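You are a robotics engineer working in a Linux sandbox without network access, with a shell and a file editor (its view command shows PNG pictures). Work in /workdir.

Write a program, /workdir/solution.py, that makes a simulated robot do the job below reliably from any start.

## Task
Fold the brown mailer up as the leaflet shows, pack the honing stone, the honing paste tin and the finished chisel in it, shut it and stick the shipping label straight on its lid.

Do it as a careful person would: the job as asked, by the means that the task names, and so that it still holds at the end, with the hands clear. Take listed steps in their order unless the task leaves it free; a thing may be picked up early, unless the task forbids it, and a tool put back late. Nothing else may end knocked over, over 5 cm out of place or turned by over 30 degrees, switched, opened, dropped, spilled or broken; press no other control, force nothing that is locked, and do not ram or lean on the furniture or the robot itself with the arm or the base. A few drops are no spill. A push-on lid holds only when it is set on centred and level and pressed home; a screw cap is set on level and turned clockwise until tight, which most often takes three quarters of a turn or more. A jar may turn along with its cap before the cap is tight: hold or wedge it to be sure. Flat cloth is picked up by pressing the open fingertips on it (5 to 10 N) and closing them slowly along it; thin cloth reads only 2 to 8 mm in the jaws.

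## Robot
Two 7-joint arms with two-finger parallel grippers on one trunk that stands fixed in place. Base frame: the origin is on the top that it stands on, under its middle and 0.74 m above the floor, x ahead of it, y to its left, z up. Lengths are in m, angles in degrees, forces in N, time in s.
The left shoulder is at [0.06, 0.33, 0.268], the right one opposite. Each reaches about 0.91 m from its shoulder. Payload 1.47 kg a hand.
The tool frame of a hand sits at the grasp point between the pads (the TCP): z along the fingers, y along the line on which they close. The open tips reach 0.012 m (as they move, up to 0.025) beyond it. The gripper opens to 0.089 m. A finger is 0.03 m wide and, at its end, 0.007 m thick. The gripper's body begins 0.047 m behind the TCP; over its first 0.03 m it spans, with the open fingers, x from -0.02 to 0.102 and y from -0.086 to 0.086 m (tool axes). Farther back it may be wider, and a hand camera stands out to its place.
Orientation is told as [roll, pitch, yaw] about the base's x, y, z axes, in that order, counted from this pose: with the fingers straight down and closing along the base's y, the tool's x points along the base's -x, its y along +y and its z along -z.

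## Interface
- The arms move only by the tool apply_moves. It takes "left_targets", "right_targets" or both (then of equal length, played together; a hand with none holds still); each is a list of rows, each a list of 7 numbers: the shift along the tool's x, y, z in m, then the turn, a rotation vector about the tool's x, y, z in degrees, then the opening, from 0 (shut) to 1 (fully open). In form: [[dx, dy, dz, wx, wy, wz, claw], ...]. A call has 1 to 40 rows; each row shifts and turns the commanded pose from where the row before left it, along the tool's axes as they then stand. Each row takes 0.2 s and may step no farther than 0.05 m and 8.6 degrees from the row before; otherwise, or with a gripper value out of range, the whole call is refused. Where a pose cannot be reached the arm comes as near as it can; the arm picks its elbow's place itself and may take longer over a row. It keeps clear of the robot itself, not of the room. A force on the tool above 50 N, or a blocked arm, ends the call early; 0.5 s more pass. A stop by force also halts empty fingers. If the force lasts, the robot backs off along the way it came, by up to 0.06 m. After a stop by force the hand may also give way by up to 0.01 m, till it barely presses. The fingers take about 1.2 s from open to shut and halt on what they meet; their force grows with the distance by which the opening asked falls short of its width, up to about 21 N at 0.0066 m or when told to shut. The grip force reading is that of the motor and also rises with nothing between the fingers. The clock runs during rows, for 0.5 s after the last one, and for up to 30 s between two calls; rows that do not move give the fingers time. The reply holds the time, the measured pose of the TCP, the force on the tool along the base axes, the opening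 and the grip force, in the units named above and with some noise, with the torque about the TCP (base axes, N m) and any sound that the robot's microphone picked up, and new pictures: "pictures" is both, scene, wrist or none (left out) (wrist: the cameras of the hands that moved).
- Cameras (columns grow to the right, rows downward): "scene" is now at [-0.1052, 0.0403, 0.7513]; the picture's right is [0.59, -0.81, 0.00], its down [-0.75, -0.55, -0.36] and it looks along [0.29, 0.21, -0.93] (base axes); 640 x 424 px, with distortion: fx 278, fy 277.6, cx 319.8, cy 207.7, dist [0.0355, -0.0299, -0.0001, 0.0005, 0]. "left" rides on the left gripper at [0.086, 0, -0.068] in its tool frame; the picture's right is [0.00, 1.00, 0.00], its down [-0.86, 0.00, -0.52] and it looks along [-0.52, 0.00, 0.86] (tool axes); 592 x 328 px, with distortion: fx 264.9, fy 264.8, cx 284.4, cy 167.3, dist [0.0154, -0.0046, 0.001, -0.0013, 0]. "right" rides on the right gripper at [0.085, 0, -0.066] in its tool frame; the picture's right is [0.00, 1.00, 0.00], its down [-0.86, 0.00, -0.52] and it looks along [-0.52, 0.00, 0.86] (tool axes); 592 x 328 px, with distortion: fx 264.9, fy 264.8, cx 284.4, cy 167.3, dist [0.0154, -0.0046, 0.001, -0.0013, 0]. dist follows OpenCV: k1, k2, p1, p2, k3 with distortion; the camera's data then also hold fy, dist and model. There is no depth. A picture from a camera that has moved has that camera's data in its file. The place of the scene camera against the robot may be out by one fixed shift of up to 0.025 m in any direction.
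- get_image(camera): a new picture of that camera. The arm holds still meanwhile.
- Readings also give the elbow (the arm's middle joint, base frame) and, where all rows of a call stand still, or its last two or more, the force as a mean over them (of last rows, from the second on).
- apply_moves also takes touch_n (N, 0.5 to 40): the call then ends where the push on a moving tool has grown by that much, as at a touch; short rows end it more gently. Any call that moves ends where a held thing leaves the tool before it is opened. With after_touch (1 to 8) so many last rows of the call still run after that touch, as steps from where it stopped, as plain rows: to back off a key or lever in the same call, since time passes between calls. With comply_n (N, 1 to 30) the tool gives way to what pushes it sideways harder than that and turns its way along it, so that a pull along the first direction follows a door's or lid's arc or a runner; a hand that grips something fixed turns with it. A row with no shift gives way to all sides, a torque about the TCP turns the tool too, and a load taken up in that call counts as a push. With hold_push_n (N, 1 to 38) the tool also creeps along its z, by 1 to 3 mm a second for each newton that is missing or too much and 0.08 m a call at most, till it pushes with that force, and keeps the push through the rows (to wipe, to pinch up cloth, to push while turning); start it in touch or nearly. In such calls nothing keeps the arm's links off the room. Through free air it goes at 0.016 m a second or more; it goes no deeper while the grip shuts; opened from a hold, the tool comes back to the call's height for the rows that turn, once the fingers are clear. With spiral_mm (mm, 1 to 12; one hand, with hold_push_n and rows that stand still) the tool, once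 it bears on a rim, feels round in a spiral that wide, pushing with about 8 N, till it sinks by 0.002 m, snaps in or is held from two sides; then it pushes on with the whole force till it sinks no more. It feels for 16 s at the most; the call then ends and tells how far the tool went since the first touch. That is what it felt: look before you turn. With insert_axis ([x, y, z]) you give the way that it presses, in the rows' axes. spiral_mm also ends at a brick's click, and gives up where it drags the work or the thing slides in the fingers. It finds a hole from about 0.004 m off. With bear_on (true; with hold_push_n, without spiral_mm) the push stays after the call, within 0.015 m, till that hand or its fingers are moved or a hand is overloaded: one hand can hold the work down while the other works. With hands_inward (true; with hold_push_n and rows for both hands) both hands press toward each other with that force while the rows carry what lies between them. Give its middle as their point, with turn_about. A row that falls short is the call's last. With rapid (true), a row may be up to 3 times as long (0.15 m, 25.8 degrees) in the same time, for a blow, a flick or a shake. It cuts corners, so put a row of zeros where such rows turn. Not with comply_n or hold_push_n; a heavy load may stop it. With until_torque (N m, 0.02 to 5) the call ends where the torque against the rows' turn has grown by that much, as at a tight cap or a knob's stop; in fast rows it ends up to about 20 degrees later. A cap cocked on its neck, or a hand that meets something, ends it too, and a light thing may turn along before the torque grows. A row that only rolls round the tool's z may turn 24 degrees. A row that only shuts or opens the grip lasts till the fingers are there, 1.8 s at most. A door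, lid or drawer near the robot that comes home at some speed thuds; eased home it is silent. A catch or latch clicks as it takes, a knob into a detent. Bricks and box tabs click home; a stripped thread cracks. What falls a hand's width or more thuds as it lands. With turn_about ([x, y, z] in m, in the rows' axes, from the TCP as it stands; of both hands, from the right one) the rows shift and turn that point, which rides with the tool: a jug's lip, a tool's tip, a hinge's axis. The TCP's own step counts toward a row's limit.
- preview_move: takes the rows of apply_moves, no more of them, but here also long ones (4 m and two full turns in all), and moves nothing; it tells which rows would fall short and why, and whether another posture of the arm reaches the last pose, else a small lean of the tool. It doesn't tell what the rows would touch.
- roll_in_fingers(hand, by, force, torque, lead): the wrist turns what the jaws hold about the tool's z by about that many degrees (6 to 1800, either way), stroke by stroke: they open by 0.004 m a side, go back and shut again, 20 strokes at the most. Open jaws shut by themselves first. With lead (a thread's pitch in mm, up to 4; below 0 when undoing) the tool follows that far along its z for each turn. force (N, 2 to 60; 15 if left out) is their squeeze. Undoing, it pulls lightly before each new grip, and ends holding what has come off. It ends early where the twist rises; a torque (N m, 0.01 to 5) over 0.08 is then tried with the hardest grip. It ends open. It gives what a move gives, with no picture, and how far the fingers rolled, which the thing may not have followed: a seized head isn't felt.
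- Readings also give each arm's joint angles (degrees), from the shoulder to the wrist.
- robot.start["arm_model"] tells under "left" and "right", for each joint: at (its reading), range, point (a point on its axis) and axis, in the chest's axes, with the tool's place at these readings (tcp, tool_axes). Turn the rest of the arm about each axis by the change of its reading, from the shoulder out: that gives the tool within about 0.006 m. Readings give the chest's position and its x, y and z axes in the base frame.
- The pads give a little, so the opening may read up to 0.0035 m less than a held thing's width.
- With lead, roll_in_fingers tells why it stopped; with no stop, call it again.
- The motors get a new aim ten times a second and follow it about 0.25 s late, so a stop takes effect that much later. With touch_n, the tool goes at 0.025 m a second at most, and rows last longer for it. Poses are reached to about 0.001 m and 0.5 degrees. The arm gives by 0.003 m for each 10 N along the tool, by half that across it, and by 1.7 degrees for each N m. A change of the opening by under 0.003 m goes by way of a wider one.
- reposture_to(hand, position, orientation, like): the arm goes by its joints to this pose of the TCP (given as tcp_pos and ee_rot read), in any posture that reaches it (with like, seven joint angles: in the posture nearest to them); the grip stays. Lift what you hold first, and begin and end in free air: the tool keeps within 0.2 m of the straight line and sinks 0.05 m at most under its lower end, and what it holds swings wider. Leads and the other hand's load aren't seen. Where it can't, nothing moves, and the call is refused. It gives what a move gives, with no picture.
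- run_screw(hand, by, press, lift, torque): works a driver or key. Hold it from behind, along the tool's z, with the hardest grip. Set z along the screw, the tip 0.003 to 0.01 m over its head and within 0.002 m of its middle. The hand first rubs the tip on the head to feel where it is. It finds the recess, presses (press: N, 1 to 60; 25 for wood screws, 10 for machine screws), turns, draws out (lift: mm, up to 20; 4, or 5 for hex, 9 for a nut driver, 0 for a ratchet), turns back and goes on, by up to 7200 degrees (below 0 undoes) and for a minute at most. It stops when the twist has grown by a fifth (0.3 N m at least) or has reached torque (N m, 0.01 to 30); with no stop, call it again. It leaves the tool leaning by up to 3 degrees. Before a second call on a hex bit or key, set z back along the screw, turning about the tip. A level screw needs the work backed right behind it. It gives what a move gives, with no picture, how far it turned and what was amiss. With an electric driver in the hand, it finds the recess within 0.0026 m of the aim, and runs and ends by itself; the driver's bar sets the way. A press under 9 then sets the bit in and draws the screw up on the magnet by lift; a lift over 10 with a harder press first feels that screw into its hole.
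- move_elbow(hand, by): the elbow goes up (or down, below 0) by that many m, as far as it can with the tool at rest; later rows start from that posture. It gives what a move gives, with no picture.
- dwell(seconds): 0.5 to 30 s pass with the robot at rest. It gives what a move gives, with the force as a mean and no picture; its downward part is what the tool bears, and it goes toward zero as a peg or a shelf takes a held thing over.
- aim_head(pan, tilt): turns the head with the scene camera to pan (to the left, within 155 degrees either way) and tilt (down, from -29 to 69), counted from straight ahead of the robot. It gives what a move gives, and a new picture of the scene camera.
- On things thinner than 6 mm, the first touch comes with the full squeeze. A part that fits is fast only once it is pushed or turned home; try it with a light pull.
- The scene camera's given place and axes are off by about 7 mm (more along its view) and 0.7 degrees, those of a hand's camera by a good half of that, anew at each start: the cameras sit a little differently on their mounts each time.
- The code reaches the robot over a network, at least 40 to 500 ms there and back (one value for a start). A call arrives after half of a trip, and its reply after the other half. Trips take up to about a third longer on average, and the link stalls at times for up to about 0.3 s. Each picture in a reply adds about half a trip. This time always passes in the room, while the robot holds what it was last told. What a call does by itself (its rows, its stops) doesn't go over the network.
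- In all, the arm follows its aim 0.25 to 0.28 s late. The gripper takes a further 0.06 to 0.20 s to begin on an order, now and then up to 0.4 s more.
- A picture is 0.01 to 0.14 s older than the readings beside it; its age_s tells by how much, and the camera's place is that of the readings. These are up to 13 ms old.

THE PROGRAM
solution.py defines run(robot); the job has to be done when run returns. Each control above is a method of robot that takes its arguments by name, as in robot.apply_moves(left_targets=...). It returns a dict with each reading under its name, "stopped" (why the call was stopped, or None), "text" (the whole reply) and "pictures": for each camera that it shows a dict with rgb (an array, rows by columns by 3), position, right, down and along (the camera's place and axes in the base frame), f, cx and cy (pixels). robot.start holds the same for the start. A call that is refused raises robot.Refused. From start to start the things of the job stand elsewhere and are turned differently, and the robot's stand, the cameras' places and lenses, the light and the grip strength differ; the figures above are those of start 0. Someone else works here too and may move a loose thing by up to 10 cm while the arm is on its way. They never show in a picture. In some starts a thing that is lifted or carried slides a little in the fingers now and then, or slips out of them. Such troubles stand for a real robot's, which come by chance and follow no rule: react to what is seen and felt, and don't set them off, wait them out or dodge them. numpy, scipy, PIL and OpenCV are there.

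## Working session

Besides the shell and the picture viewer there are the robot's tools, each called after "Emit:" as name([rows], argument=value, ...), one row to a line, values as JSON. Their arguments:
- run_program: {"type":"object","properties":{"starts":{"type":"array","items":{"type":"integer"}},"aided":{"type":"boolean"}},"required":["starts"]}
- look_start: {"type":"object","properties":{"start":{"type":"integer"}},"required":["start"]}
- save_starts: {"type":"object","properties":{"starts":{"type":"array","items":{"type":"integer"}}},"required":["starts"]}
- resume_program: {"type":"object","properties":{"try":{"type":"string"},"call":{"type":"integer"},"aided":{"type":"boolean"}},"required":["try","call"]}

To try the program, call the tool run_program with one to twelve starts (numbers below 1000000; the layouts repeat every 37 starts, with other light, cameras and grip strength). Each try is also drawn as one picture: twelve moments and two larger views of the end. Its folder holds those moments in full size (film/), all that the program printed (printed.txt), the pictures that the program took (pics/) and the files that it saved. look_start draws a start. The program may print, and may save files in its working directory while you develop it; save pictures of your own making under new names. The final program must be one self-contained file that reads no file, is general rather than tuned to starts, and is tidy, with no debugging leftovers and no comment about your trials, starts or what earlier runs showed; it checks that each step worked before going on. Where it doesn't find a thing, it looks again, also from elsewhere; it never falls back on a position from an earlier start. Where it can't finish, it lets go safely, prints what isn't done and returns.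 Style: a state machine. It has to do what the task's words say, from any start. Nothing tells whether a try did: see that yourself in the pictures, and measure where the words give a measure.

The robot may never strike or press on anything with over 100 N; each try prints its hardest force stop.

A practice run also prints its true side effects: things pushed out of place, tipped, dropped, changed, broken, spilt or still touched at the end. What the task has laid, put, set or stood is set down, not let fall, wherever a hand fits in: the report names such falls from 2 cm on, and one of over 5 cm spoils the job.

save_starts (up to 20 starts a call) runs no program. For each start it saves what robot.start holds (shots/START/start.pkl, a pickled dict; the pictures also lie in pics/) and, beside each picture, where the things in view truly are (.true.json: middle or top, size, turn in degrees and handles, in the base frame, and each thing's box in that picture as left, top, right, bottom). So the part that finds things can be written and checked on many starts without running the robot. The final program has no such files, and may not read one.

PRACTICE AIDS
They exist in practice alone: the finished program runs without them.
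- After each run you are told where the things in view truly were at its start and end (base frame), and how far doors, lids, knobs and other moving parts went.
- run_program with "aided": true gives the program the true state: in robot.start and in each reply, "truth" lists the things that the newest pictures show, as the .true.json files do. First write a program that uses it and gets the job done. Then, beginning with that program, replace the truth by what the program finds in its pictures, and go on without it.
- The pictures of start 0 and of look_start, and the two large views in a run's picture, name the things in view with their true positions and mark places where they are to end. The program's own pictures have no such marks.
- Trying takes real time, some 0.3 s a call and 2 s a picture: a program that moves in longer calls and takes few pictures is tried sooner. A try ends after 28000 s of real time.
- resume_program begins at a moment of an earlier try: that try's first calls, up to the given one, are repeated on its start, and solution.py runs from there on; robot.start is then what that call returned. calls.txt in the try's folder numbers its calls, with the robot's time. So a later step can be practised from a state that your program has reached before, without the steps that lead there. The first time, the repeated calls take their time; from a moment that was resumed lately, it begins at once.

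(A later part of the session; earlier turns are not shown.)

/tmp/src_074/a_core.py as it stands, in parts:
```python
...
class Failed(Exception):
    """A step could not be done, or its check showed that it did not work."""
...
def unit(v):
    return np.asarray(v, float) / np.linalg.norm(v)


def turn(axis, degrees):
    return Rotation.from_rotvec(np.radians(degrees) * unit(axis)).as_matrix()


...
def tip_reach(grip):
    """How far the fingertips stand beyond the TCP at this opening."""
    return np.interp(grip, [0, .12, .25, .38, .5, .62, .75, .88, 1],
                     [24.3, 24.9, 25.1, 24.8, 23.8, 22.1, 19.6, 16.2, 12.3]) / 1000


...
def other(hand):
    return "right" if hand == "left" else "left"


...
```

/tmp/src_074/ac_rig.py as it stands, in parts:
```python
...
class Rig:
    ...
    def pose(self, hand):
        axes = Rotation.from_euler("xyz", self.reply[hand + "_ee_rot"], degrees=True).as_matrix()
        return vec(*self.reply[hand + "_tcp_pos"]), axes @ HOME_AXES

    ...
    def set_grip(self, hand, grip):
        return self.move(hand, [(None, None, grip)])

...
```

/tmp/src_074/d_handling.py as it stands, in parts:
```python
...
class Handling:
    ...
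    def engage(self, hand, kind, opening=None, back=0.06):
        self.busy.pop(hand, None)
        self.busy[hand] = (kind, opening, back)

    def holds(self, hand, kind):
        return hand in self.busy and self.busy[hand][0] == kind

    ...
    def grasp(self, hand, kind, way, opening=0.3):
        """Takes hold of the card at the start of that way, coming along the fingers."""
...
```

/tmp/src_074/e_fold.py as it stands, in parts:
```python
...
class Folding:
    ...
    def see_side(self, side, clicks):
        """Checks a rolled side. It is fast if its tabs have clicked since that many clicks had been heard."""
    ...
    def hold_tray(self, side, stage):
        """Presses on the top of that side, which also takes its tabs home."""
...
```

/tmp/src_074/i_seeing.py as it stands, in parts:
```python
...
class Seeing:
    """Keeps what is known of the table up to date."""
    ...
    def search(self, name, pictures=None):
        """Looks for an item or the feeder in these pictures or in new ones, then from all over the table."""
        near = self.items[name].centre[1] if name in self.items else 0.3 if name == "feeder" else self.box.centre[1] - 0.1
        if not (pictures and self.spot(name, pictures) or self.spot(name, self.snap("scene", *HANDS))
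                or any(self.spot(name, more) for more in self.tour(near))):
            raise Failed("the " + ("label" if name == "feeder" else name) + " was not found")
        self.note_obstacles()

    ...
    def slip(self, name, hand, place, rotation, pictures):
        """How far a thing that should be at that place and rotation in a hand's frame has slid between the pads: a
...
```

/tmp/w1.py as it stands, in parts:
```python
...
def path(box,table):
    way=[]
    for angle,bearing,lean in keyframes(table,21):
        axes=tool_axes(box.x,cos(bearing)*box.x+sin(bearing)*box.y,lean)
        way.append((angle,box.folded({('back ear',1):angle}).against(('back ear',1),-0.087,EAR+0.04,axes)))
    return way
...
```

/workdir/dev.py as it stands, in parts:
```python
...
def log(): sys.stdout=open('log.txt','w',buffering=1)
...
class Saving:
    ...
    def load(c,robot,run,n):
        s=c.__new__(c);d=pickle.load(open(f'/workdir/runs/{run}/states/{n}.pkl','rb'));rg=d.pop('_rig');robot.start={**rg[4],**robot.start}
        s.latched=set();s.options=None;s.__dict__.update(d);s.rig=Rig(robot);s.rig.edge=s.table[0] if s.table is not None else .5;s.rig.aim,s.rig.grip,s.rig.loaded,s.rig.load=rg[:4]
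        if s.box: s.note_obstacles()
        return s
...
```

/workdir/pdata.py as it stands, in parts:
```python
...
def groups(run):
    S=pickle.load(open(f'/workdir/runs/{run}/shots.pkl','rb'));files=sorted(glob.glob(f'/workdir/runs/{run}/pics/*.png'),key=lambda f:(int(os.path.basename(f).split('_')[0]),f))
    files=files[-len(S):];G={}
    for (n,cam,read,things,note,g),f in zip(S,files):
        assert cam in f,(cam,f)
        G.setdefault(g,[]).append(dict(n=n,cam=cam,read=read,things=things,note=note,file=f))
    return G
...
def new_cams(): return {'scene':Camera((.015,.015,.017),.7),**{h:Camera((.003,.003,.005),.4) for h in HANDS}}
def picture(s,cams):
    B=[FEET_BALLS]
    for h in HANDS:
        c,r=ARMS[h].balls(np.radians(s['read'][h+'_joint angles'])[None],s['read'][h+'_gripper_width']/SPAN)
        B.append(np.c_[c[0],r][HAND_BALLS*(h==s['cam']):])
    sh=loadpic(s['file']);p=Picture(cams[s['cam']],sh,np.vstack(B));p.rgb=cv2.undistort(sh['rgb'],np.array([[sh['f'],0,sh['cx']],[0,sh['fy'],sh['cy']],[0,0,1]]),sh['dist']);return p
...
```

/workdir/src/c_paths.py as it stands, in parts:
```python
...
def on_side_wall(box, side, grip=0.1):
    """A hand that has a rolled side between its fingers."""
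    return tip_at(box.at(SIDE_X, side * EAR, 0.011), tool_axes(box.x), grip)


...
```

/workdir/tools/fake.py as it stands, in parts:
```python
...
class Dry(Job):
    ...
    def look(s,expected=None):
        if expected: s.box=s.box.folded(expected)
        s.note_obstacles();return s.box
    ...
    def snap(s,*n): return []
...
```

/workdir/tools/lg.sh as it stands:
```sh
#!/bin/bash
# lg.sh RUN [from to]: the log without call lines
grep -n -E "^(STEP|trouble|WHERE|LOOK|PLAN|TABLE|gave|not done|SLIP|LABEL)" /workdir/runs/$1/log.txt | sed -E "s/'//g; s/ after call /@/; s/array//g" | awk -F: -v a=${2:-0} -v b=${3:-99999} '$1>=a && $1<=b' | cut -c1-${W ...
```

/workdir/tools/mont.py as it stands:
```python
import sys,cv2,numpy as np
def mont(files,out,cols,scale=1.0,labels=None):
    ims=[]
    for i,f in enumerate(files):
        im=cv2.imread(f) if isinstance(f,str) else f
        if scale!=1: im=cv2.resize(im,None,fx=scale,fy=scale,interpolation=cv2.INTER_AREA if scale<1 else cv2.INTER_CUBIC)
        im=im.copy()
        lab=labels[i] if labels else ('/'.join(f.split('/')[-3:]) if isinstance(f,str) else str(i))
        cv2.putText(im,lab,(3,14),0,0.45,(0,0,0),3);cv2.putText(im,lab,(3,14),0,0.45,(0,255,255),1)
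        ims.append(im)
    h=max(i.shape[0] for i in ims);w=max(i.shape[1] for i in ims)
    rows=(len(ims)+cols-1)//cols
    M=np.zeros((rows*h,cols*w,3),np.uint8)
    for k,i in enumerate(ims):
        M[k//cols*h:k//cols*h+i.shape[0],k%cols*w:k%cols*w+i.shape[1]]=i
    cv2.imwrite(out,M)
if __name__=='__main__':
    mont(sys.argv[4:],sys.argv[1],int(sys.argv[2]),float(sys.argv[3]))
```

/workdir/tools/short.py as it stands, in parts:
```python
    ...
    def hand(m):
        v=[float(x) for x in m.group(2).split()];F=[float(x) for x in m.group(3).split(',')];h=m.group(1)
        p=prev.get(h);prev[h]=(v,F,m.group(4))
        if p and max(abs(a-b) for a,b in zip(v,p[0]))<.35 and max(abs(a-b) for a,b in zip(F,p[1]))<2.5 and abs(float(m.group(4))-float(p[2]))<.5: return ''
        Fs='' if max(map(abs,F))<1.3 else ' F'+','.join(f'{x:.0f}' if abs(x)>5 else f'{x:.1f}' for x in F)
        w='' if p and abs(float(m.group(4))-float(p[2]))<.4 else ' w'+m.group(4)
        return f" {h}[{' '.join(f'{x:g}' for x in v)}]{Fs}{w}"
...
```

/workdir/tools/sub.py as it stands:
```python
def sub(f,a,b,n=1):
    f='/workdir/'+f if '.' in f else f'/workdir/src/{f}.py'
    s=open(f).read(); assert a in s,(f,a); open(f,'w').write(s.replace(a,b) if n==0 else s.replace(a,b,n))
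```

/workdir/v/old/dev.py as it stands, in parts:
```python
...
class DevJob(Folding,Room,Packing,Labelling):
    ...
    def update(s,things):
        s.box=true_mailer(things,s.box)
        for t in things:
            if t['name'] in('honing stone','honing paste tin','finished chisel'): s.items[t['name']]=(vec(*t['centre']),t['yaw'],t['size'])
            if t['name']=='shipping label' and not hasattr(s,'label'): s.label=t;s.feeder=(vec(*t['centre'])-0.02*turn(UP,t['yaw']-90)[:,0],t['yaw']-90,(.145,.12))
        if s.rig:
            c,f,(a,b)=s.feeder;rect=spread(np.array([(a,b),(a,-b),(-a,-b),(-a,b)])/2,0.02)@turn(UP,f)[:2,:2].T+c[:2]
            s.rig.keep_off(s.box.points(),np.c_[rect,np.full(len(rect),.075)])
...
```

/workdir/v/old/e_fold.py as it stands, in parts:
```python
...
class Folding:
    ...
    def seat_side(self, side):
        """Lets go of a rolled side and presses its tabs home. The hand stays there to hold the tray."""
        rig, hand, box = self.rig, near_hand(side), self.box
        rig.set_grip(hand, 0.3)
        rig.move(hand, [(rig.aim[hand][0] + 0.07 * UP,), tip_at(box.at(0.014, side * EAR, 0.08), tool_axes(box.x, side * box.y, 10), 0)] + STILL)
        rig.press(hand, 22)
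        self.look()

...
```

```bash
cd /workdir && for r in runs/07*; do a=$(grep -E "^SLIP [0-9]+ label" $r/log.txt | sed 's/array//g;s/np.float64//g' | cut -c1-130); b=$(grep -E "^LABEL" $r/log.txt | tail -1| sed 's/array//g;s/np.float64//g' | cut -c1-110); [ -n "$a" ] && echo "${r#runs/} $a || $b"; done; grep -n "def slip" -A14 dev.py | cut -c1-260
```

```text
070_start2 SLIP 74 label [2.7 0.  0.9] 1.1 True ('true', ([2.1, 4. , 0.4]), 75, 93.0) || LABEL True [-3. 26. 64.] 0.1 ('true', ([-4., 27., 64.]), 0, 2, [0.062, 0.066])
070_start20 SLIP 83 label [-0.   0.   0.1] 2.1 True ('true', ([-0.7,  4.3,  0.8]), 75, 94.0) || LABEL True [-4. 26. 64.] 0.5 ('true', ([-5., 24., 64.]), 1, 2, [0.062, 0.066])
070_start34 SLIP 99 label [0.7 0.  0.7] 1.0 True ('true', ([-0.2,  4.2, -1.1]), 75, 94.0) || LABEL True [-4. 25. 64.] 1.8 ('true', ([-3., 25., 64.]), 1, 2, [0.062, 0.066])
071_start38 SLIP 88 label [ 2.4  0.  -0.4] 0.5 True ('true', ([ 3. ,  4.6, -2.4]), 75, 95.0) || LABEL True [-2. 27. 64.] 0.3 ('true', ([-2., 28., 64.]), 1, 2, [0.062, 0.066])
071_start50 SLIP 80 label [ 3.2  0.  -0.8] 0.7 True ('true', ([ 0.7,  4.8, -1.9]), 75, 103.0) || LABEL True [ 0. 26. 64.] -0.1 ('true', ([ 0., 27., 64.]), 0, 2, [0.062, 0.066])
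074_start102 SLIP 73 label [-1.3  0.  -0.5] 0.6 True ('true', ([ 1.3,  4.5, -1.2]), 75, 95.0) || LABEL True [-3. 26. 64.] 0.1 ('true', ([-4., 27., 64.]), 0, 2, [0.062, 0.066])
074_start51 SLIP 79 label [ 3.2  0.  -0.3] -0.3 True ('true', ([ 1.1,  5.3, -0.9]), 78, 92.0) || LABEL True [-3. 26. 64.] 0.2 ('true', ([-3., 26., 64.]), 0, 2, [0.062, 0.066])
074_start52 SLIP 78 label [-1.8  0.  -1. ] 1.7 True ('true', ([2.7, 4.2, 0. ]), 75, 93.0) || LABEL True [-3. 28. 64.] -1.7 ('true', ([-3., 28., 64.]), -1, 2, [0.062, 0.066])
074_start58 SLIP 71 label [3.5 0.  0.1] -4.7 True ('true', ([-0.6,  4.2, -0.3]), 75, 121.0) || LABEL True [-2. 25. 64.] -3.6 ('true', ([-3., 26., 64.]), -4, 2, [0.062, 0.066])
074_start59 SLIP 73 label [0.3 0.  0.4] 0.4 True ('true', ([ 1. ,  3.3, -0.5]), 75, 94.0) || LABEL True [-4. 27. 64.] -0.0 ('true', ([-4., 26., 64.]), 1, 2, [0.062, 0.066])
074_start80 SLIP 73 label [ 1.7  0.  -2.3] 1.8 True ('true', ([-0.8,  5.2, -0.4]), 75, 123.0) || LABEL True [-1. 24. 64.] 0.6 ('true', ([-1., 23., 64.]), 1, 2, [0.062, 0.066])
074_start82 SLIP 76 label [-0.6  0.  -0.1] 0.9 True ('true', ([ 2.3,  4.3, -0.4]), 75, 94.0) || LABEL True [-2. 24. 64.] 0.1 ('true', ([-3., 25., 64.]), 0, 2, [0.062, 0.066])
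074_start86 SLIP 70 label [-0.2  0.  -1.4] 1.7 True ('true', ([ 0.9,  4.5, -2.3]), 75, 94.0) || LABEL True [-4. 27. 64.] -1.5 ('true', ([-2., 26., 64.]), 0, 2, [0.062, 0.066])
074_start91 SLIP 74 label [-1.7  0.  -0.3] 0.5 True ('true', ([-0.8,  4.3, -2.3]), 75, 94.0) || LABEL True [-2. 24. 64.] -0.2 ('true', ([-2., 24., 64.]), 0, 2, [0.062, 0.066])
98:    def slip(s,name,hand,place,rotation,pictures):
99-        r=Job.slip(s,name,hand,place,rotation,pictures);t={t['name']:t for t in s.things}.get('shipping label' if name=='label' else name);p,R=s.rig.pose(hand)
100-        print('SLIP',s.group,name,(r[0]*1e3).round(1),round(r[1],1),r[2],t and ('true',(((t['centre']-p)@R-place-(name!='label')*rotation@vec(0,0,t['size'][2]/2))*1e3).round(1),t['tilt'],t['yaw']));return r
101-    def spot_laid_label(s):
102-        ok=Job.spot_laid_label(s);t={t['name']:t for t in s.things}.get('shipping label')
103-        print('LABEL',ok,(s.box.local(s.label[0])*1e3).round(0),round(s.label[1]-s.box.facing,1),t and ('true',(s.box.local(vec(*t['centre']))*1e3).round(0),round(t['yaw']-90-s.box.facing),t['tilt'],t['foot_top_z']));return ok
104-    def plan_places(s):
105-        pickle.dump({k:c.__dict__ for k,c in s.cameras.items()},open('cams.pkl','wb'));print('TABLE',s.table,diff(s.box,true_mailer(s.things,s.box)) if s.things else '')
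106-        pickle.dump((s.box.centre,s.box.facing,s.table,s.feeder,{k:(v.centre,v.facing) for k,v in s.items.items()}),open('layout.pkl','wb'))
107-        t=time.process_time();Job.plan_places(s);print('PLAN',round(time.process_time()-t,1),s.front_side,s.base_lean,s.label_side,plan_text(s))
108-    def attempt(s,action,*a):
109-        def act(*a):
110-            try: action(*a)
111-            except Failed:
112-                import traceback;print('WHERE',[f'{f.name}:{f.lineno}' for f in traceback.extract_tb(sys.exc_info()[2])][1:],getattr(s.rig,'why',''));s.rig.why='';raise
```

```bash
cd /workdir && sed -n 1,30p tools/pic.py | cut -c1-200; python tools/pic.py 074_start58:71; sed -n '/^def likeness/,/^def locate/p' src/bc_things.py
```

```text
"""pic.py RUN:group[:cam] ... -> v/a.png"""
import sys;sys.path.insert(0,'/workdir');sys.path.insert(0,'/workdir/tools')
import pickle,glob,os
from mont import mont
F=[];L=[]
for a in sys.argv[1:]:
    run,g,*c=a.split(':');S=pickle.load(open(f'/workdir/runs/{run}/shots.pkl','rb'));files=sorted(glob.glob(f'/workdir/runs/{run}/pics/*.png'),key=lambda f:(int(os.path.basename(f).split('_')[0]),f))[
    for s,f in zip(S,files):
        if s[5]==int(g) and (not c or s[1][0] in c[0]): F.append(f);L.append(f'{run} g{g} {s[1]} #{s[0]}')
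mont(F,'/workdir/v/a.png',int(os.environ.get('C',3)),float(os.environ.get('S',.7)),L)
def likeness(name, pictures, place, rotation):
    """For each picture and part of a thing at that place: the evidence for it, and the most that this could be."""
    return np.array([[picture.covered(colour, corners @ rotation.T + place) for colour, corners in SOLIDS[name]] for picture in pictures])


def climb(score, start, steps):
    """The values near start at which score is highest."""
    steps = vec(*steps)
    found = optimize.minimize(lambda x: -score(start + steps * x), np.zeros(len(steps)), method="Nelder-Mead", options={
        "initial_simplex": np.vstack([np.zeros(len(steps)), np.eye(len(steps))]), "xatol": 0.03, "fatol": 1e9})
    return start + steps * found.x


def patches(name, pictures, height):
    """Where there are patches of that thing's colour that are not too small or large for it; the best fitting first."""
    (colour, corners), found = SOLIDS[name][0], []
    for picture in pictures:
        mask = cv2.morphologyEx((picture.evidence(colour) > 0).astype(np.uint8), cv2.MORPH_OPEN, np.ones((3, 3), np.uint8))
        _, _, stats, middles = cv2.connectedComponentsWithStats(mask)
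        for size, place in zip(stats[1:, 4], picture.on_level(middles[1:], height + corners[:, 2].mean())):
            share = size / picture.covered(colour, corners - corners.mean(0) + place)[1]
            if 0.2 < share < 2.5:
                found.append((abs(np.log(share)), place))
    return [place for _, place in sorted(found, key=lambda patch: patch[0])]


def locate(name, pictures, height, allowed, known=None):
```

View /workdir/v/a.png

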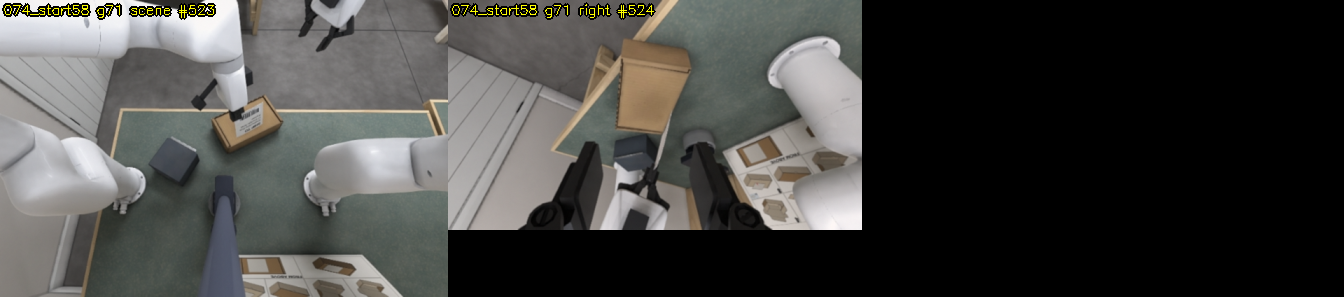

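```bash
cd /workdir && cat tools/st.py | cut -c1-220; sed -n 1,25p pdata.py | cut -c1-220; grep -h -E "^SLIP [0-9]+ (hon|fin)" runs/07*/log.txt | sed 's/array//g' | awk '{print}' | python -c "
import sys,re
for l in sys.stdin:
    v=[float(x) for x in re.findall(r'-?\d+\.\d*',l)]
    if len(v)>=7 and (max(map(abs,v[:3]))>4 or max(map(abs,v[4:7]))>3 or abs(v[3])>6): print(l.strip()[:130])"
```

```text
"""state(run,n): a Job as it stood, without a robot"""
import sys;sys.path.insert(0,'/workdir')
from dev import *
class NoRobot:
    class Refused(Exception): pass
    n=0
def state(run,n):
    r=NoRobot();r.start={};return Checked.load(r,run,n)
"""loads the pictures of a run with their truth, grouped by snap"""
import sys;sys.path.insert(0,'/workdir')
from dev import *
import json
def loadpic(path):
    d=json.load(open(path[:-4]+'.json'))
    for k in ('position','right','down','along','dist'): d[k]=np.array(d[k],float)
    d['rgb']=cv2.imread(path)[:,:,::-1].copy();d['path']=path
    return d
def groups(run):
    S=pickle.load(open(f'/workdir/runs/{run}/shots.pkl','rb'));files=sorted(glob.glob(f'/workdir/runs/{run}/pics/*.png'),key=lambda f:(int(os.path.basename(f).split('_')[0]),f))
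    files=files[-len(S):];G={}
    for (n,cam,read,things,note,g),f in zip(S,files):
        assert cam in f,(cam,f)
        G.setdefault(g,[]).append(dict(n=n,cam=cam,read=read,things=things,note=note,file=f))
    return G
START=pickle.load(open('/workdir/shots/33/start.pkl','rb'));ARMS={h:Arm(h,START) for h in HANDS}
def new_cams(): return {'scene':Camera((.015,.015,.017),.7),**{h:Camera((.003,.003,.005),.4) for h in HANDS}}
def picture(s,cams):
    B=[FEET_BALLS]
    for h in HANDS:
        c,r=ARMS[h].balls(np.radians(s['read'][h+'_joint angles'])[None],s['read'][h+'_gripper_width']/SPAN)
        B.append(np.c_[c[0],r][HAND_BALLS*(h==s['cam']):])
    sh=loadpic(s['file']);p=Picture(cams[s['cam']],sh,np.vstack(B));p.rgb=cv2.undistort(sh['rgb'],np.array([[sh['f'],0,sh['cx']],[0,sh['fy'],sh['cy']],[0,0,1]]),sh['dist']);return p
def overlay(p,box,k=2,reach=.002):
SLIP 9 finished chisel [-0.3  0.  -0.1] 0.3 True ('true', ([3.1, 0.3, 0.8]), 0, 135.0)
SLIP 9 finished chisel [ 0.1  0.  -0.4] 0.4 False ('true', ([ 3.6,  0.1, -2.8]), 0, 0.0)
SLIP 62 honing stone [-11.9   0.   -0.8] 14.2 True ('true', ([4.2, 0.2, 1.7]), 26, 1.0)
SLIP 9 finished chisel [0.1 0.  0.1] 4.2 True ('true', ([ 4. , -0.5,  0.7]), 0, 135.0)
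SLIP 79 finished chisel [-1.9  0.  -0.1] 3.8 True ('true', ([ 3.4,  0.1, -0.5]), 0, 91.0)
SLIP 9 finished chisel [-0.3  0.   0.1] 3.2 True ('true', ([ 5.4, -0. , -0.1]), 0, -180.0)
SLIP 63 finished chisel [ 0.6  0.  -0.2] 4.2 True ('true', ([3.2, 0.5, 2.1]), 0, 120.0)
SLIP 70 finished chisel [-0.7  0.  -0.2] 4.0 True ('true', ([ 3.4, -0. ,  0.1]), 0, 90.0)
SLIP 64 finished chisel [0. 0. 0.] 3.8 True ('true', ([4.8, 0.7, 0. ]), 0, 90.0)
SLIP 55 honing stone [-3.3  0.  -0.1] -0.8 True ('true', ([-3.3, -0.2,  1.8]), 0, 0.0)
SLIP 58 honing stone [-3.2  0.  -0.1] 4.2 True ('true', ([-3.6, -0. ,  4.3]), 1, 91.0)
SLIP 9 finished chisel [-1.2  0.  -0.1] 3.8 True ('true', ([3.7, 0.3, 0.7]), 0, 90.0)
SLIP 9 finished chisel [-6.2  0.   0.4] 0.3 True ('true', ([ 0.9, -0.5, -1.3]), 0, 90.0)
SLIP 65 finished chisel [ 1.1  0.  -0. ] 4.4 True ('true', ([5.1, 0.1, 0.4]), 0, 91.0)
```

```bash
cd /workdir && cat > /tmp/sl.py <<'E'
import sys;sys.path.insert(0,'/workdir')
from pdata import *
import re
class R:pass
for run in sorted(glob.glob('runs/07*')):
    m=re.search(r'^SLIP (\d+) label',open(run+'/log.txt').read(),re.M)
    if not m: continue
    run=run[5:];G=groups(run)[int(m[1])];cams=new_cams()
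    for k,d in pickle.load(open(f'runs/{run}/cams.pkl','rb')).items(): cams[k].__dict__.update(d)
    P=[picture(s,cams) for s in G];hand=other(G[1]['cam']);rd=G[0]['read']
    j=R();j.rig=R();ax=Rotation.from_euler('xyz',rd[hand+'_ee_rot'],degrees=True).as_matrix()@HOME_AXES
    j.rig.pose=lambda h:(vec(*rd[hand+'_tcp_pos']),ax)
    o=run[-8:]+' '+hand[0];place=vec(-CORNER,0,tip_reach(0)+BITE+BEND);c=j.rig.pose(0)[0]+ax@place
    for ps in (P,P[:1],P[1:]):
        a,b,ok=Seeing.slip(j,'label',hand,place,turn(EX,90),ps);o+=f' | {a[0]*1e3:4.1f} {a[2]*1e3:4.1f} {b:5.1f} {int(ok)}'
    print(o,[round(abs(unit(p.eye-c)@ax[:,1]),2) for p in P])
E
python /tmp/sl.py
```

```text
0_start2 l |  2.9  0.9   1.2 1 |  2.5  1.5   1.4 1 |  3.1  0.5   1.3 1 [np.float64(0.81), np.float64(0.33)]
_start20 l | -0.8 -0.2   2.4 1 | -0.2  3.2   1.2 1 |  0.9 -1.0   3.6 1 [np.float64(0.79), np.float64(0.34)]
_start34 l |  0.7  0.7   1.0 1 | -0.2  2.2   1.4 1 |  6.4 -0.6   2.5 0 [np.float64(0.8), np.float64(0.33)]
_start38 l |  2.4 -0.4   0.5 1 |  2.0  1.5   0.1 1 |  5.6 -2.1   1.9 1 [np.float64(0.8), np.float64(0.31)]
_start50 l |  3.2 -0.8   0.7 1 |  1.2  1.5   0.4 1 |  5.3 -0.6   0.3 1 [np.float64(0.79), np.float64(0.23)]
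start102 l | -1.3 -0.5   0.6 1 |  3.4  1.5   0.1 1 | -6.4 -2.5   0.6 1 [np.float64(0.76), np.float64(0.32)]
_start51 l |  3.2 -0.3  -0.3 1 |  3.1  0.9  -0.9 1 |  3.1 -1.2  -0.1 1 [np.float64(0.78), np.float64(0.35)]
_start52 l | -1.6 -0.2   1.4 1 |  3.8  0.8   2.8 0 | -7.2 -3.8   0.9 1 [np.float64(0.76), np.float64(0.32)]
_start58 l |  3.1 -0.6  -4.1 1 |  0.7 -0.2  -2.3 1 | 30.0 -3.3   6.2 0 [np.float64(0.64), np.float64(0.06)]
_start59 l |  0.3  0.4   0.4 1 |  3.4  1.3   1.1 1 | -7.4 -2.5   1.4 1 [np.float64(0.75), np.float64(0.33)]
_start80 l |  1.7 -2.3   1.8 1 |  1.5  0.1  -0.6 1 |  6.8 -2.1  -2.8 0 [np.float64(0.65), np.float64(0.04)]
_start82 l | -0.6 -0.1   0.9 1 |  0.8 -0.0   1.0 1 | -4.7 -0.3   1.4 1 [np.float64(0.77), np.float64(0.32)]
_start86 l | -0.2 -1.4   1.7 1 |  1.2  0.3   0.7 1 | -0.1 -2.5   2.0 1 [np.float64(0.81), np.float64(0.33)]
_start91 l | -1.4 -0.1   0.2 1 |  0.6  1.9   0.7 1 | -7.8 -2.1  -0.6 1 [np.float64(0.75), np.float64(0.32)]
```

```bash
cd /workdir && python - <<'E'
import sys;sys.path.insert(0,'tools')
from sub import sub
sub('e_fold','''ROLLED_WIDTH = 0.0112 ''','''BACK_HELD = 86                      # lower, the back wall's ear blocks a side's top; upright, the wall itself does
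ROLLED_WIDTH = 0.0112 ''')
sub('e_fold','np.linspace(box.folds["back"], 84, 7)]','np.linspace(box.folds["back"], BACK_HELD, 7)]')
sub('e_fold','''self.look({"back": 84, ear: 89})
            if box.folds["back"] > 81:''','''self.look({"back": BACK_HELD, ear: 89})
            if abs(box.folds["back"] - BACK_HELD) < 2.5:''')
sub('e_fold','turn(box.y, 85 - box.folds["back"])','turn(box.y, BACK_HELD - box.folds["back"])')
sub('e_fold','''        raise Failed("the back wall did not come upright")''','''        if box.folds["back"] < 80:
            raise Failed("the back wall did not come upright")''')
sub('e_fold','self.look({"lid": -14, "back": 84})','self.look({"lid": -14, "back": self.box.folds["back"]})')
sub('e_fold','''self.grasp(holder, "side wall", [on_side_wall(self.box, -side, 0.35)])''','''self.grasp(holder, "side wall", [on_side_wall(self.box, -side, 0.35)], 0.8)''')
sub('e_fold','''        self.engage(hand, "side wall", 0.3, 0.075)
''','''        self.engage(hand, "side wall", 0.8, 0.075)
''')
sub('e_fold','''        self.see_side(side, clicks)

    def stroke_home(self, hand):
        """Strokes the inner wall down with a light grip, till its tabs click."""''','''        self.see_side(side, clicks)
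        if self.holds(holder, "side wall") and -side not in self.latched:
            clicks = rig.clicks
            self.stroke_home(holder)
            self.see_side(-side, clicks)

    def stroke_home(self, hand):
        """Strokes the inner wall down with a light grip, till its tabs click. Without that it may spring out again,
        and the fingers must open wide to get free of it."""''')
sub('e_fold','''            if rig.clicks > clicks:
                break
        rig.set_grip(hand, 0.14)''','''            if rig.clicks > clicks:
                self.engage(hand, "side wall", 0.3, 0.075)
                break
        rig.set_grip(hand, 0.14)''')
sub('e_fold','''    def fold_wing(self, side):''','''    def seat_side(self, side):
        self.hold_tray(side, ("wing", -side))

    def fold_wing(self, side):''')
sub('k_job','''        if stage == "tuck":
            return (self.fold_tuck,)
''','''        for side in SIDES:
            if len(stages) in (3, 4) and side not in self.latched and ("seat_side", side) not in self.tries:
                return self.seat_side, side
        if stage == "tuck":
            return (self.fold_tuck,)
''')
sub('h_label','''        shift, swing, seen = self.slip("label", hand, vec(-CORNER, 0, tip_reach(0) + BITE + BEND), turn(EX, 90), self.snap("scene", helper))
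        if seen and (np.linalg.norm(shift) > 0.004 or abs(swing) > 3):''','''        place, axes = rig.pose(hand)
        pictures = [picture for picture in self.snap("scene", helper) if picture is None or abs(unit(picture.eye - place) @ axes[:, 1]) > 0.2]
        shift, swing, seen = self.slip("label", hand, vec(-CORNER, 0, tip_reach(0) + BITE + BEND), turn(EX, 90), pictures)
        if seen and (np.linalg.norm(shift) > 0.005 or abs(swing) > 4):'''.replace("picture is None or ",""))
E
grep -n "len(stages) in" -B8 -A6 src/k_job.py; grep -n "def snap" -A6 tools/fake.py | cut -c1-200
```

```text
51-        if stage == "lift":
52-            return (self.raise_front_wall if folds["front"] < 35 else self.start_back_wall,)
53-        if stage in ("front", "back"):
54-            return (self.crease_front_wall if stage == "front" else self.raise_back_wall,)
55-        if stage == "sides":
56-            first = self.places[stage][1]
57-            return self.fold_side, -first if self.is_rolled(first) else first
58-        for side in SIDES:
59:            if len(stages) in (3, 4) and side not in self.latched and ("seat_side", side) not in self.tries:
60-                return self.seat_side, side
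61-        if stage == "tuck":
62-            return (self.fold_tuck,)
63-        if stage != "finish":
64-            return self.fold_ears if stage[0] == "ears" else self.fold_wing, stage[1]
65-        if folds["lid"] < 80 and self.label_state != "in hand":
59:    def snap(s,*n): return []
60-    def slip(s,*a): return vec(0,0,0),0,True
61-    def find(s,name,hand):
62-        if name in s.packed: s.packed[name]=vec(-.043,-.04,0)
63-        if name in s.items and s.is_rolled(1) and (np.abs(s.box.local(s.items[name].centre)[:2])<(.055,.095)).all(): s.packed[name]=s.box.local(s.items.pop(name).centre)
64-        s.note_obstacles();return True
65-    def spot_laid_label(s): s.label=(s.box.at(*LABEL_SPOT,LID_TOP),s.box.facing);return True
```

```bash
cd /workdir && python - <<'E'
import sys;sys.path.insert(0,'tools')
from sub import sub
sub('k_job','''        for side in SIDES:
            if len(stages) in (3, 4) and side not in self.latched and ("seat_side", side) not in self.tries:
                return self.seat_side, side
''','')
sub('k_job','''        if stage != "finish":
            return self.fold_ears if stage[0] == "ears" else self.fold_wing, stage[1]
''','''        if stage[0] == "ears":
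            return self.fold_ears, stage[1]
        if stage[0] == "wing":
            loose = [side for side in SIDES if side not in self.latched and ("seat_side", side) not in self.tries]
            return (self.seat_side, loose[0]) if loose else (self.fold_wing, stage[1])
''')
E
(python tools/fake.py 0 3 4 5 7 9 10 16 18 19 23 24 25 27 29 30 31 32 33 35 36 11 > /tmp/fake1.txt 2>&1 &); for s in 51 52; do W=200 tools/lg.sh 074_start$s | grep -B5 -A6 -m1 trouble; done; for r in runs/074_*; do echo -n "${r#runs/} "; grep -c "^STEP" $r/log.txt | tr '\n' ' '; grep "^#" $r/log.txt | grep -v " 0s " | tail -1 | cut -d' ' -f1,2; done
```

```text
44:SLIP 9 honing stone [-0.5  0.   1.1] 0.7 True (true, ([ 0.7,  0.4, -0.2]), 0, 0.0)
50:STEP (raise_front_wall,)@38
63:LOOK 11 1.5s (-0.3,-0.1, 0.0)  {} 
76:LOOK 12 1.8s ( 0.1,-0.1,-0.1) front:-3/16 {front: -3} 
77:WHERE [raise_front_wall:44] (np.int64(5), np.int64(5), ([0.021, 0.008, 0.234, 0.104]), ([1, 0, 0, 1]))
78:trouble: the front wall did not come up
88:LOOK 13 2.0s (-0.5,-0.0,-0.0)  {} 
89:STEP (raise_front_wall,)@71
100:LOOK 14 1.2s (-0.5, 0.1,-0.0)  {} 
113:LOOK 15 2.5s ( 0.4, 0.1, 0.1)  {front: 65} 
114:STEP (start_back_wall,)@93
119:LOOK 16 1.7s (-0.4,-0.8, 0.1)  {} 
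121:LOOK 16 2.0s (-0.9,-0.5,-0.0)  {} 
125:LOOK 17 1.9s (-0.9,-0.5,-0.0)  {} 
138:LOOK 18 2.5s (-1.4,-0.5, 0.1)  {front: 46} 
152:LOOK 19 3.6s (-1.0,-0.6,-0.1)  {front: 91, +fe: -36, -fe: -35} 
153:WHERE [crease_front_wall:120, look:81] (np.int64(5), np.int64(5), ([0.387, 0.279, 0.501, 0.168]), ([0, 0, 0, 0]))
154:trouble: the mailer has moved under the holding hand
160:LOOK 20 2.5s ( 5.7,-0.6,-0.0)  {} TIPPED
161:STEP (right_mailer,)@134
171:LOOK 21 2.3s (-1.1,-0.8,-0.1)  {} 
172:STEP (raise_back_wall,)@143
176:LOOK 22 2.4s (-1.3,-1.1,-0.1)  {} 
196:LOOK 23 3.3s (-1.0,-0.2,-0.2)  {back: 67, lid: 13} 
074_start102 21 #574 1204s
074_start130 12 #290 464s
074_start51 22 #600 969s
074_start52 23 #613 1195s
074_start58 21 #566 1040s
074_start59 21 #565 1048s
074_start80 21 #568 956s
074_start82 22 #572 1029s
074_start85 16 #596 1466s
074_start86 21 #551 1031s
074_start91 21 #577 1172s
074_start99 12 #289 512s
```

```bash
cd /workdir && cat src/g_pack.py
```

```text
# ---------------------------------------------------------------- packing and shutting

SIZES = {STONE: (0.1, 0.028, 0.017), TIN: (0.051, 0.051, 0.018), CHISEL: (0.17, 0.024, 0.02)}
BERTHS = {STONE: (0.004, -0.044), TIN: (-0.031, 0.032), CHISEL: (0.008, 0.0)}       # where their middles are set down
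HANDLE = 0.025                      # from the chisel's middle back to where its handle is held
TIP_HEIGHT = 0.007                  # of the fingertips over the foot of what they hold


class Item:
    """One of the things to pack: the middle of its foot, and the heading of its length (the chisel's blade)."""

    def __init__(self, name, centre, facing):
        self.name, self.centre, self.facing = name, vec(*centre), facing
        self.along, (self.length, self.width, self.height) = level(facing), SIZES[name]

    def points(self):
        rim = [self.width / 2 * level(a) for a in range(0, 360, 45)] if self.name == TIN else [
            x * self.length * self.along + y * self.width * np.cross(UP, self.along)
            for x in np.linspace(-0.5, 0.5, 9) for y in (-0.5, 0.5)]
        return self.centre + rim + self.height * UP

    def grip(self, camera, lean, spare=0.0):
        """A hand on it, with its camera toward that heading and leaning that way."""
        spot = self.centre - HANDLE * self.along * (self.name == CHISEL) - 0.008 * sin(lean) * level(camera)
        tip = spot + max(TIP_HEIGHT, 0.004 + 0.015 * sin(abs(lean))) * UP
        place, axes, snug = tip_at(tip, tool_axes(level(camera), level(camera), lean), self.width / SPAN)
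        return place, axes, snug + spare

    def swing_to(self, moved_item):
        """The turn that tells this item from itself after a small move."""
        return 0.0 if self.name == TIN else wrap(moved_item.facing - self.facing, 180 if self.name == STONE else 360)

    def cameras(self):
        return range(0, 360, 30) if self.name == TIN else (self.facing, self.facing + 180)


def crossing(hand, item):
    """The cost of reaching over to the other arm's side."""
    return 0.7 * max(0, -side_of(hand) * item.centre[1])


def berthed(box, name, facing):
    return Item(name, box.at(*BERTHS[name], CARD), box.facing + facing)


class Packing:
    """Puts the three things into the tray and shuts the lid."""

    def grip_costs(self, hand, waypoints, name, others=()):
        """How awkward each of these grips on that item is, among the rest."""
        about = self.rig.surroundings(self.feeder_points(), column(*SHOULDER[other(hand)][:2], 0.12, 0.45), *others)
        costs = np.min([self.awkwardness(hand, waypoints, about, 0.01, swivel)[0] + 0.002 * abs(swivel) for swivel in (0, 25, -25)], 0)
        rest = spatial.cKDTree(np.vstack([TRUNK] + [item.points() for item in self.items.values() if item.name != name]))
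        fingers = hand_points(waypoints[0][2])[::3]
        return costs + [40 * max(0, 0.005 - rest.query(place + fingers @ axes.T)[0].min()) for place, axes, _ in waypoints]

    def plan_packing(self, item):
        """The ways to take an item straight to its berth, the best first: cost, hand, both grips and the berth."""
        box, lean, options = self.box, 10 * (item.name == TIN), []
        for camera in item.cameras():
            for facing in (90, -90) if item.name == STONE else (90,):
                goal = berthed(box, item.name, facing)
                laid = box.facing if item.name == TIN else goal.facing + camera - item.facing
                options.append((item.grip(camera, lean, 0.28), goal.grip(laid, lean, 0.1), goal))
        plans = []
        for hand in HANDS:
            costs = self.grip_costs(hand, [option[0] for option in options], item.name, [box.points()])
            costs += self.awkwardness(hand, [option[1] for option in options], spatial.cKDTree(TRUNK), 0.004)[0]
            plans += [(cost + crossing(hand, item), hand, *option) for cost, option in zip(costs, options)]
        return sorted((plan for plan in plans if plan[0] < 0.5 + 0.3 * self.try_number), key=lambda plan: plan[0])

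    def plan_shifting(self, item):
        """The same for taking it to a place where it is out of the way and easy to take up again."""
        options = [(camera, lean) for camera in item.cameras() for lean in (0, 15, -15, 28, -30, -45)]
        depots, trunk, plans = self.depots(item), self.rig.surroundings(), []
        if not depots:
            raise Failed("there is no free place for the " + item.name)
        again = np.min([self.awkwardness(hand, [depot.grip(depot.facing + way, 0, 0.28) for depot in depots], trunk, 0.02)[0]
                        + [crossing(hand, depot) for depot in depots] for hand in HANDS for way in (0, 180)], axis=0)
        for hand in HANDS:
            costs = self.grip_costs(hand, [item.grip(*option, 0.28) for option in options], item.name, [self.standing_points()])
            costs += [0.004 * abs(lean) + crossing(hand, item) for _, lean in options]
            for choice in np.argsort(costs)[:2]:
                camera, lean = options[choice]
                laid = [depot.grip(depot.facing + camera - item.facing, lean, 0.15) for depot in depots]
                total = costs[choice] + again + self.awkwardness(hand, laid, trunk, 0.02)[0]
                total += [0.3 * np.linalg.norm(depot.centre - item.centre) + crossing(hand, depot) for depot in depots]
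                plans.append((total.min(), hand, item.grip(camera, lean, 0.28), laid[total.argmin()], depots[total.argmin()]))
        return sorted(plans, key=lambda plan: plan[0])

    def hover(self, plans):
        """Brings a hand over an item by the first of these plans that has a free way, and gives that plan."""
        for plan in plans[:4]:
            _, hand, grip, *_ = plan
            self.stand_by(other(hand))
            try:
                self.reach(hand, "air", [moved(grip, 0.045 * UP), grip], back=0.03)
                return plan
            except NoWay:
                continue
        raise NoWay("no hand gets at an item")

    def take(self, name, planner):
        """Takes an item up, following it if it is moved meanwhile. Gives the hand, and where hand and item are to go."""
        rig, hidden = self.rig, False
        for _ in range(6):
            if name not in self.items:
                break
            item = self.items[name]
            _, hand, (place, axes, grip), laid, goal = self.hover(planner(item))
            hidden = not hidden and not self.find(name, hand)       # one that shows only from afar is next taken by that
            if hidden or name not in self.items:
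                continue
            seen = self.items[name]
            if np.linalg.norm(seen.centre - item.centre) > 0.015 or abs(item.swing_to(seen)) > 12:
                continue
            place, axes = turned((place + seen.centre - item.centre, axes), seen.centre, turn(UP, item.swing_to(seen)))
            rig.move(hand, [(place + 0.024 * UP, axes)])
            if not rig.move(hand, [(place,)], step=0.005, touch_n=4):
                self.engage(hand, "air", grip, 0.05)
                rig.set_grip(hand, 0)
                if 0.012 < rig.width(hand) < item.width + 0.007:
                    self.engage(hand, name, grip, 0.05)
                    rig.load[hand] = (seen.points() - seen.height / 2 * UP - place) @ axes
                    self.taken = (place, axes, grip), self.items.pop(name)
                    self.note_obstacles()
                    rig.shift(hand, 0.035 * UP, carrying=True)
                    return hand, laid, goal
            self.let_go(hand)
            self.find(name, hand)
        raise Failed("the " + name + " could not be taken up")

    def lower(self, hand, height):
        """Lowers what a hand carries toward that height of the TCP. Tells how far above it something stopped it."""
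        rig = self.rig
        for _ in range(2):
            left = rig.aim[hand][0][2] - height
            if left > 0.004:
                rig.shift(hand, -(left + 0.004) * UP, step=0.005, touch_n=4, carrying=True)
        return rig.pose(hand)[0][2] - height

    def set_down(self, hand, waypoint, goal):
        """From right above: sets the item down at goal, allowing for how it has slid in the fingers."""
        rig, (place, axes, grip), ((taken_at, taken_axes, _), item) = self.rig, waypoint, self.taken
        shift, _, seen = self.slip(item.name, hand, (item.centre - taken_at) @ taken_axes, taken_axes.T @ turn(UP, item.facing), self.snap(hand))
        if seen and abs(shift[0]) > 0.004:
            rig.shift(hand, -(axes @ shift) * vec(1, 1, 0), carrying=True)
        above = rig.aim[hand]
        if self.lower(hand, place[2]) > 0.025:
            rig.move(hand, [above], carrying=True)
            raise Failed("the " + item.name + " met something on its way down")
        rig.set_grip(hand, grip)
        rig.load[hand] = np.zeros((0, 3))
        self.engage(hand, "air", back=0.02)
        self.items[goal.name] = goal
        rig.shift(hand, 0.04 * UP, step=0.02)

    def put_back(self, hand):
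        """Sets what a hand still carries down where it came from, or else right below."""
        waypoint, item = self.taken
        if self.rig.width(hand) > 0.01:
            try:
                self.go(hand, (waypoint[0] + 0.035 * UP, waypoint[1], 0), [waypoint], carrying=True)
                self.set_down(hand, waypoint, item)
            except Failed:
                if self.rig.width(hand) > 0.01 and self.holds(hand, item.name):
                    self.lower(hand, waypoint[0][2])

    def shift_aside(self, name):
        hand, laid, goal = self.take(name, self.plan_shifting)
        self.go(hand, (laid[0] + 0.035 * UP, laid[1], 0), [laid], carrying=True)
        self.set_down(hand, laid, goal)
        self.find(name, hand)

    def pack(self, name):
        rig = self.rig
        self.bring("finish")
        self.stand_by(*self.busy)
        try:
            hand, (place, axes, grip), goal = self.take(name, self.plan_packing)
        except NoWay:
            return self.shift_aside(name)
        forward = (0.04 - BERTHS[name][0]) * self.box.x
        self.go(hand, (place + forward + 0.085 * UP, axes, 0), [(place,)], carrying=True)
        rig.move(hand, [(place + 0.08 * UP,)], step=0.03, carrying=True)
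        self.set_down(hand, (place, axes, grip), goal)
        rig.move(hand, [(place + forward + 0.08 * UP,)])
        self.find(name, hand)
        return self.look()

    def push_stone_back(self):
        """Makes room for the chisel."""
        rig, box = self.rig, self.box
        hand = next(iter(self.busy), near_hand(box.centre[1]))
        y, axes = self.packed[STONE][1] + 0.004, tool_axes(box.x)
        self.stand_by(other(hand))
        self.reach(hand, "air", [tip_at(box.at(x, y, z), axes, 0.3) for x, z in ((0.039, 0.09), (-0.014, 0.01))], back=0.02)
        rig.move(hand, [tip_at(box.at(0.039, y, 0.03), axes, 0.3)])
        rig.move(hand, [tip_at(box.at(x, y, 0.01), axes, 0.3) for x in (0.039, -0.014)], step=0.012)
        rig.move(hand, [tip_at(box.at(x, y, z), axes, 0.3) for x, z in ((-0.005, 0.012), (0.035, 0.09))])
        self.find(STONE, hand)

    def shut(self):
        """One fingertip leads the tuck down behind the front wall; the other comes to bear on the lid and takes it home."""
        if self.box.folds["lid"] < 20:
            self.bring("finish")
        rig, side = self.rig, self.places["finish"][1]
        hand, stop = near_hand(side), near_hand(-side)
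        self.stand_by(hand, stop)
        box = self.look()
        way = lowering_path(box, side)
        self.reach(hand, "tuck", [*way, on_lid(box, side, 0, 12, 0.65)])
        rig.move(hand, way, step=0.025)
        lowered = {"back": 86, "lid": max(38, box.folds["lid"] + 12), "tuck": 76}
        box = self.look(lowered)
        self.reach(stop, "back wall", [backstop(box, -side, 0.02), backstop(box, -side, 0)], back=0.08)
        self.engage(hand, "tuck")
        rig.move(stop, [backstop(box, -side, 0)], step=0.006)
        box = self.look()
        for spare in (0.004, 0.007, 0.01):
            way = entering_path(box.folded(lowered), side, spare)
            rig.move(hand, way[1 if spare < 0.005 else 8:11], step=0.02)
            if not rig.move(hand, way[11:], step=0.01, touch_n=8):
                break
        else:
            rig.move(hand, way[10::-1] + lowering_path(box, side)[:1], step=0.02)
            raise Failed("the tuck met the front wall")
        rig.move(hand, [on_lid(box, side, *at) for at in keyframes([(20, 28, 0.47), (18, 18, 0.65), (10, 14, 0.65)], 7)], step=0.01)
        rig.move(hand, [on_lid(box, side, -4, 12, 0.65)], step=0.004, touch_n=14)
        self.let_go(hand)
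        rig.move(stop, [backstop(box, -side, 0.015)])
        self.box = box.folded(SHUT)
        self.stand_by(stop, hand)
        self.look({name: SHUT[name] for name in ("back", "lid", "tuck")})
```

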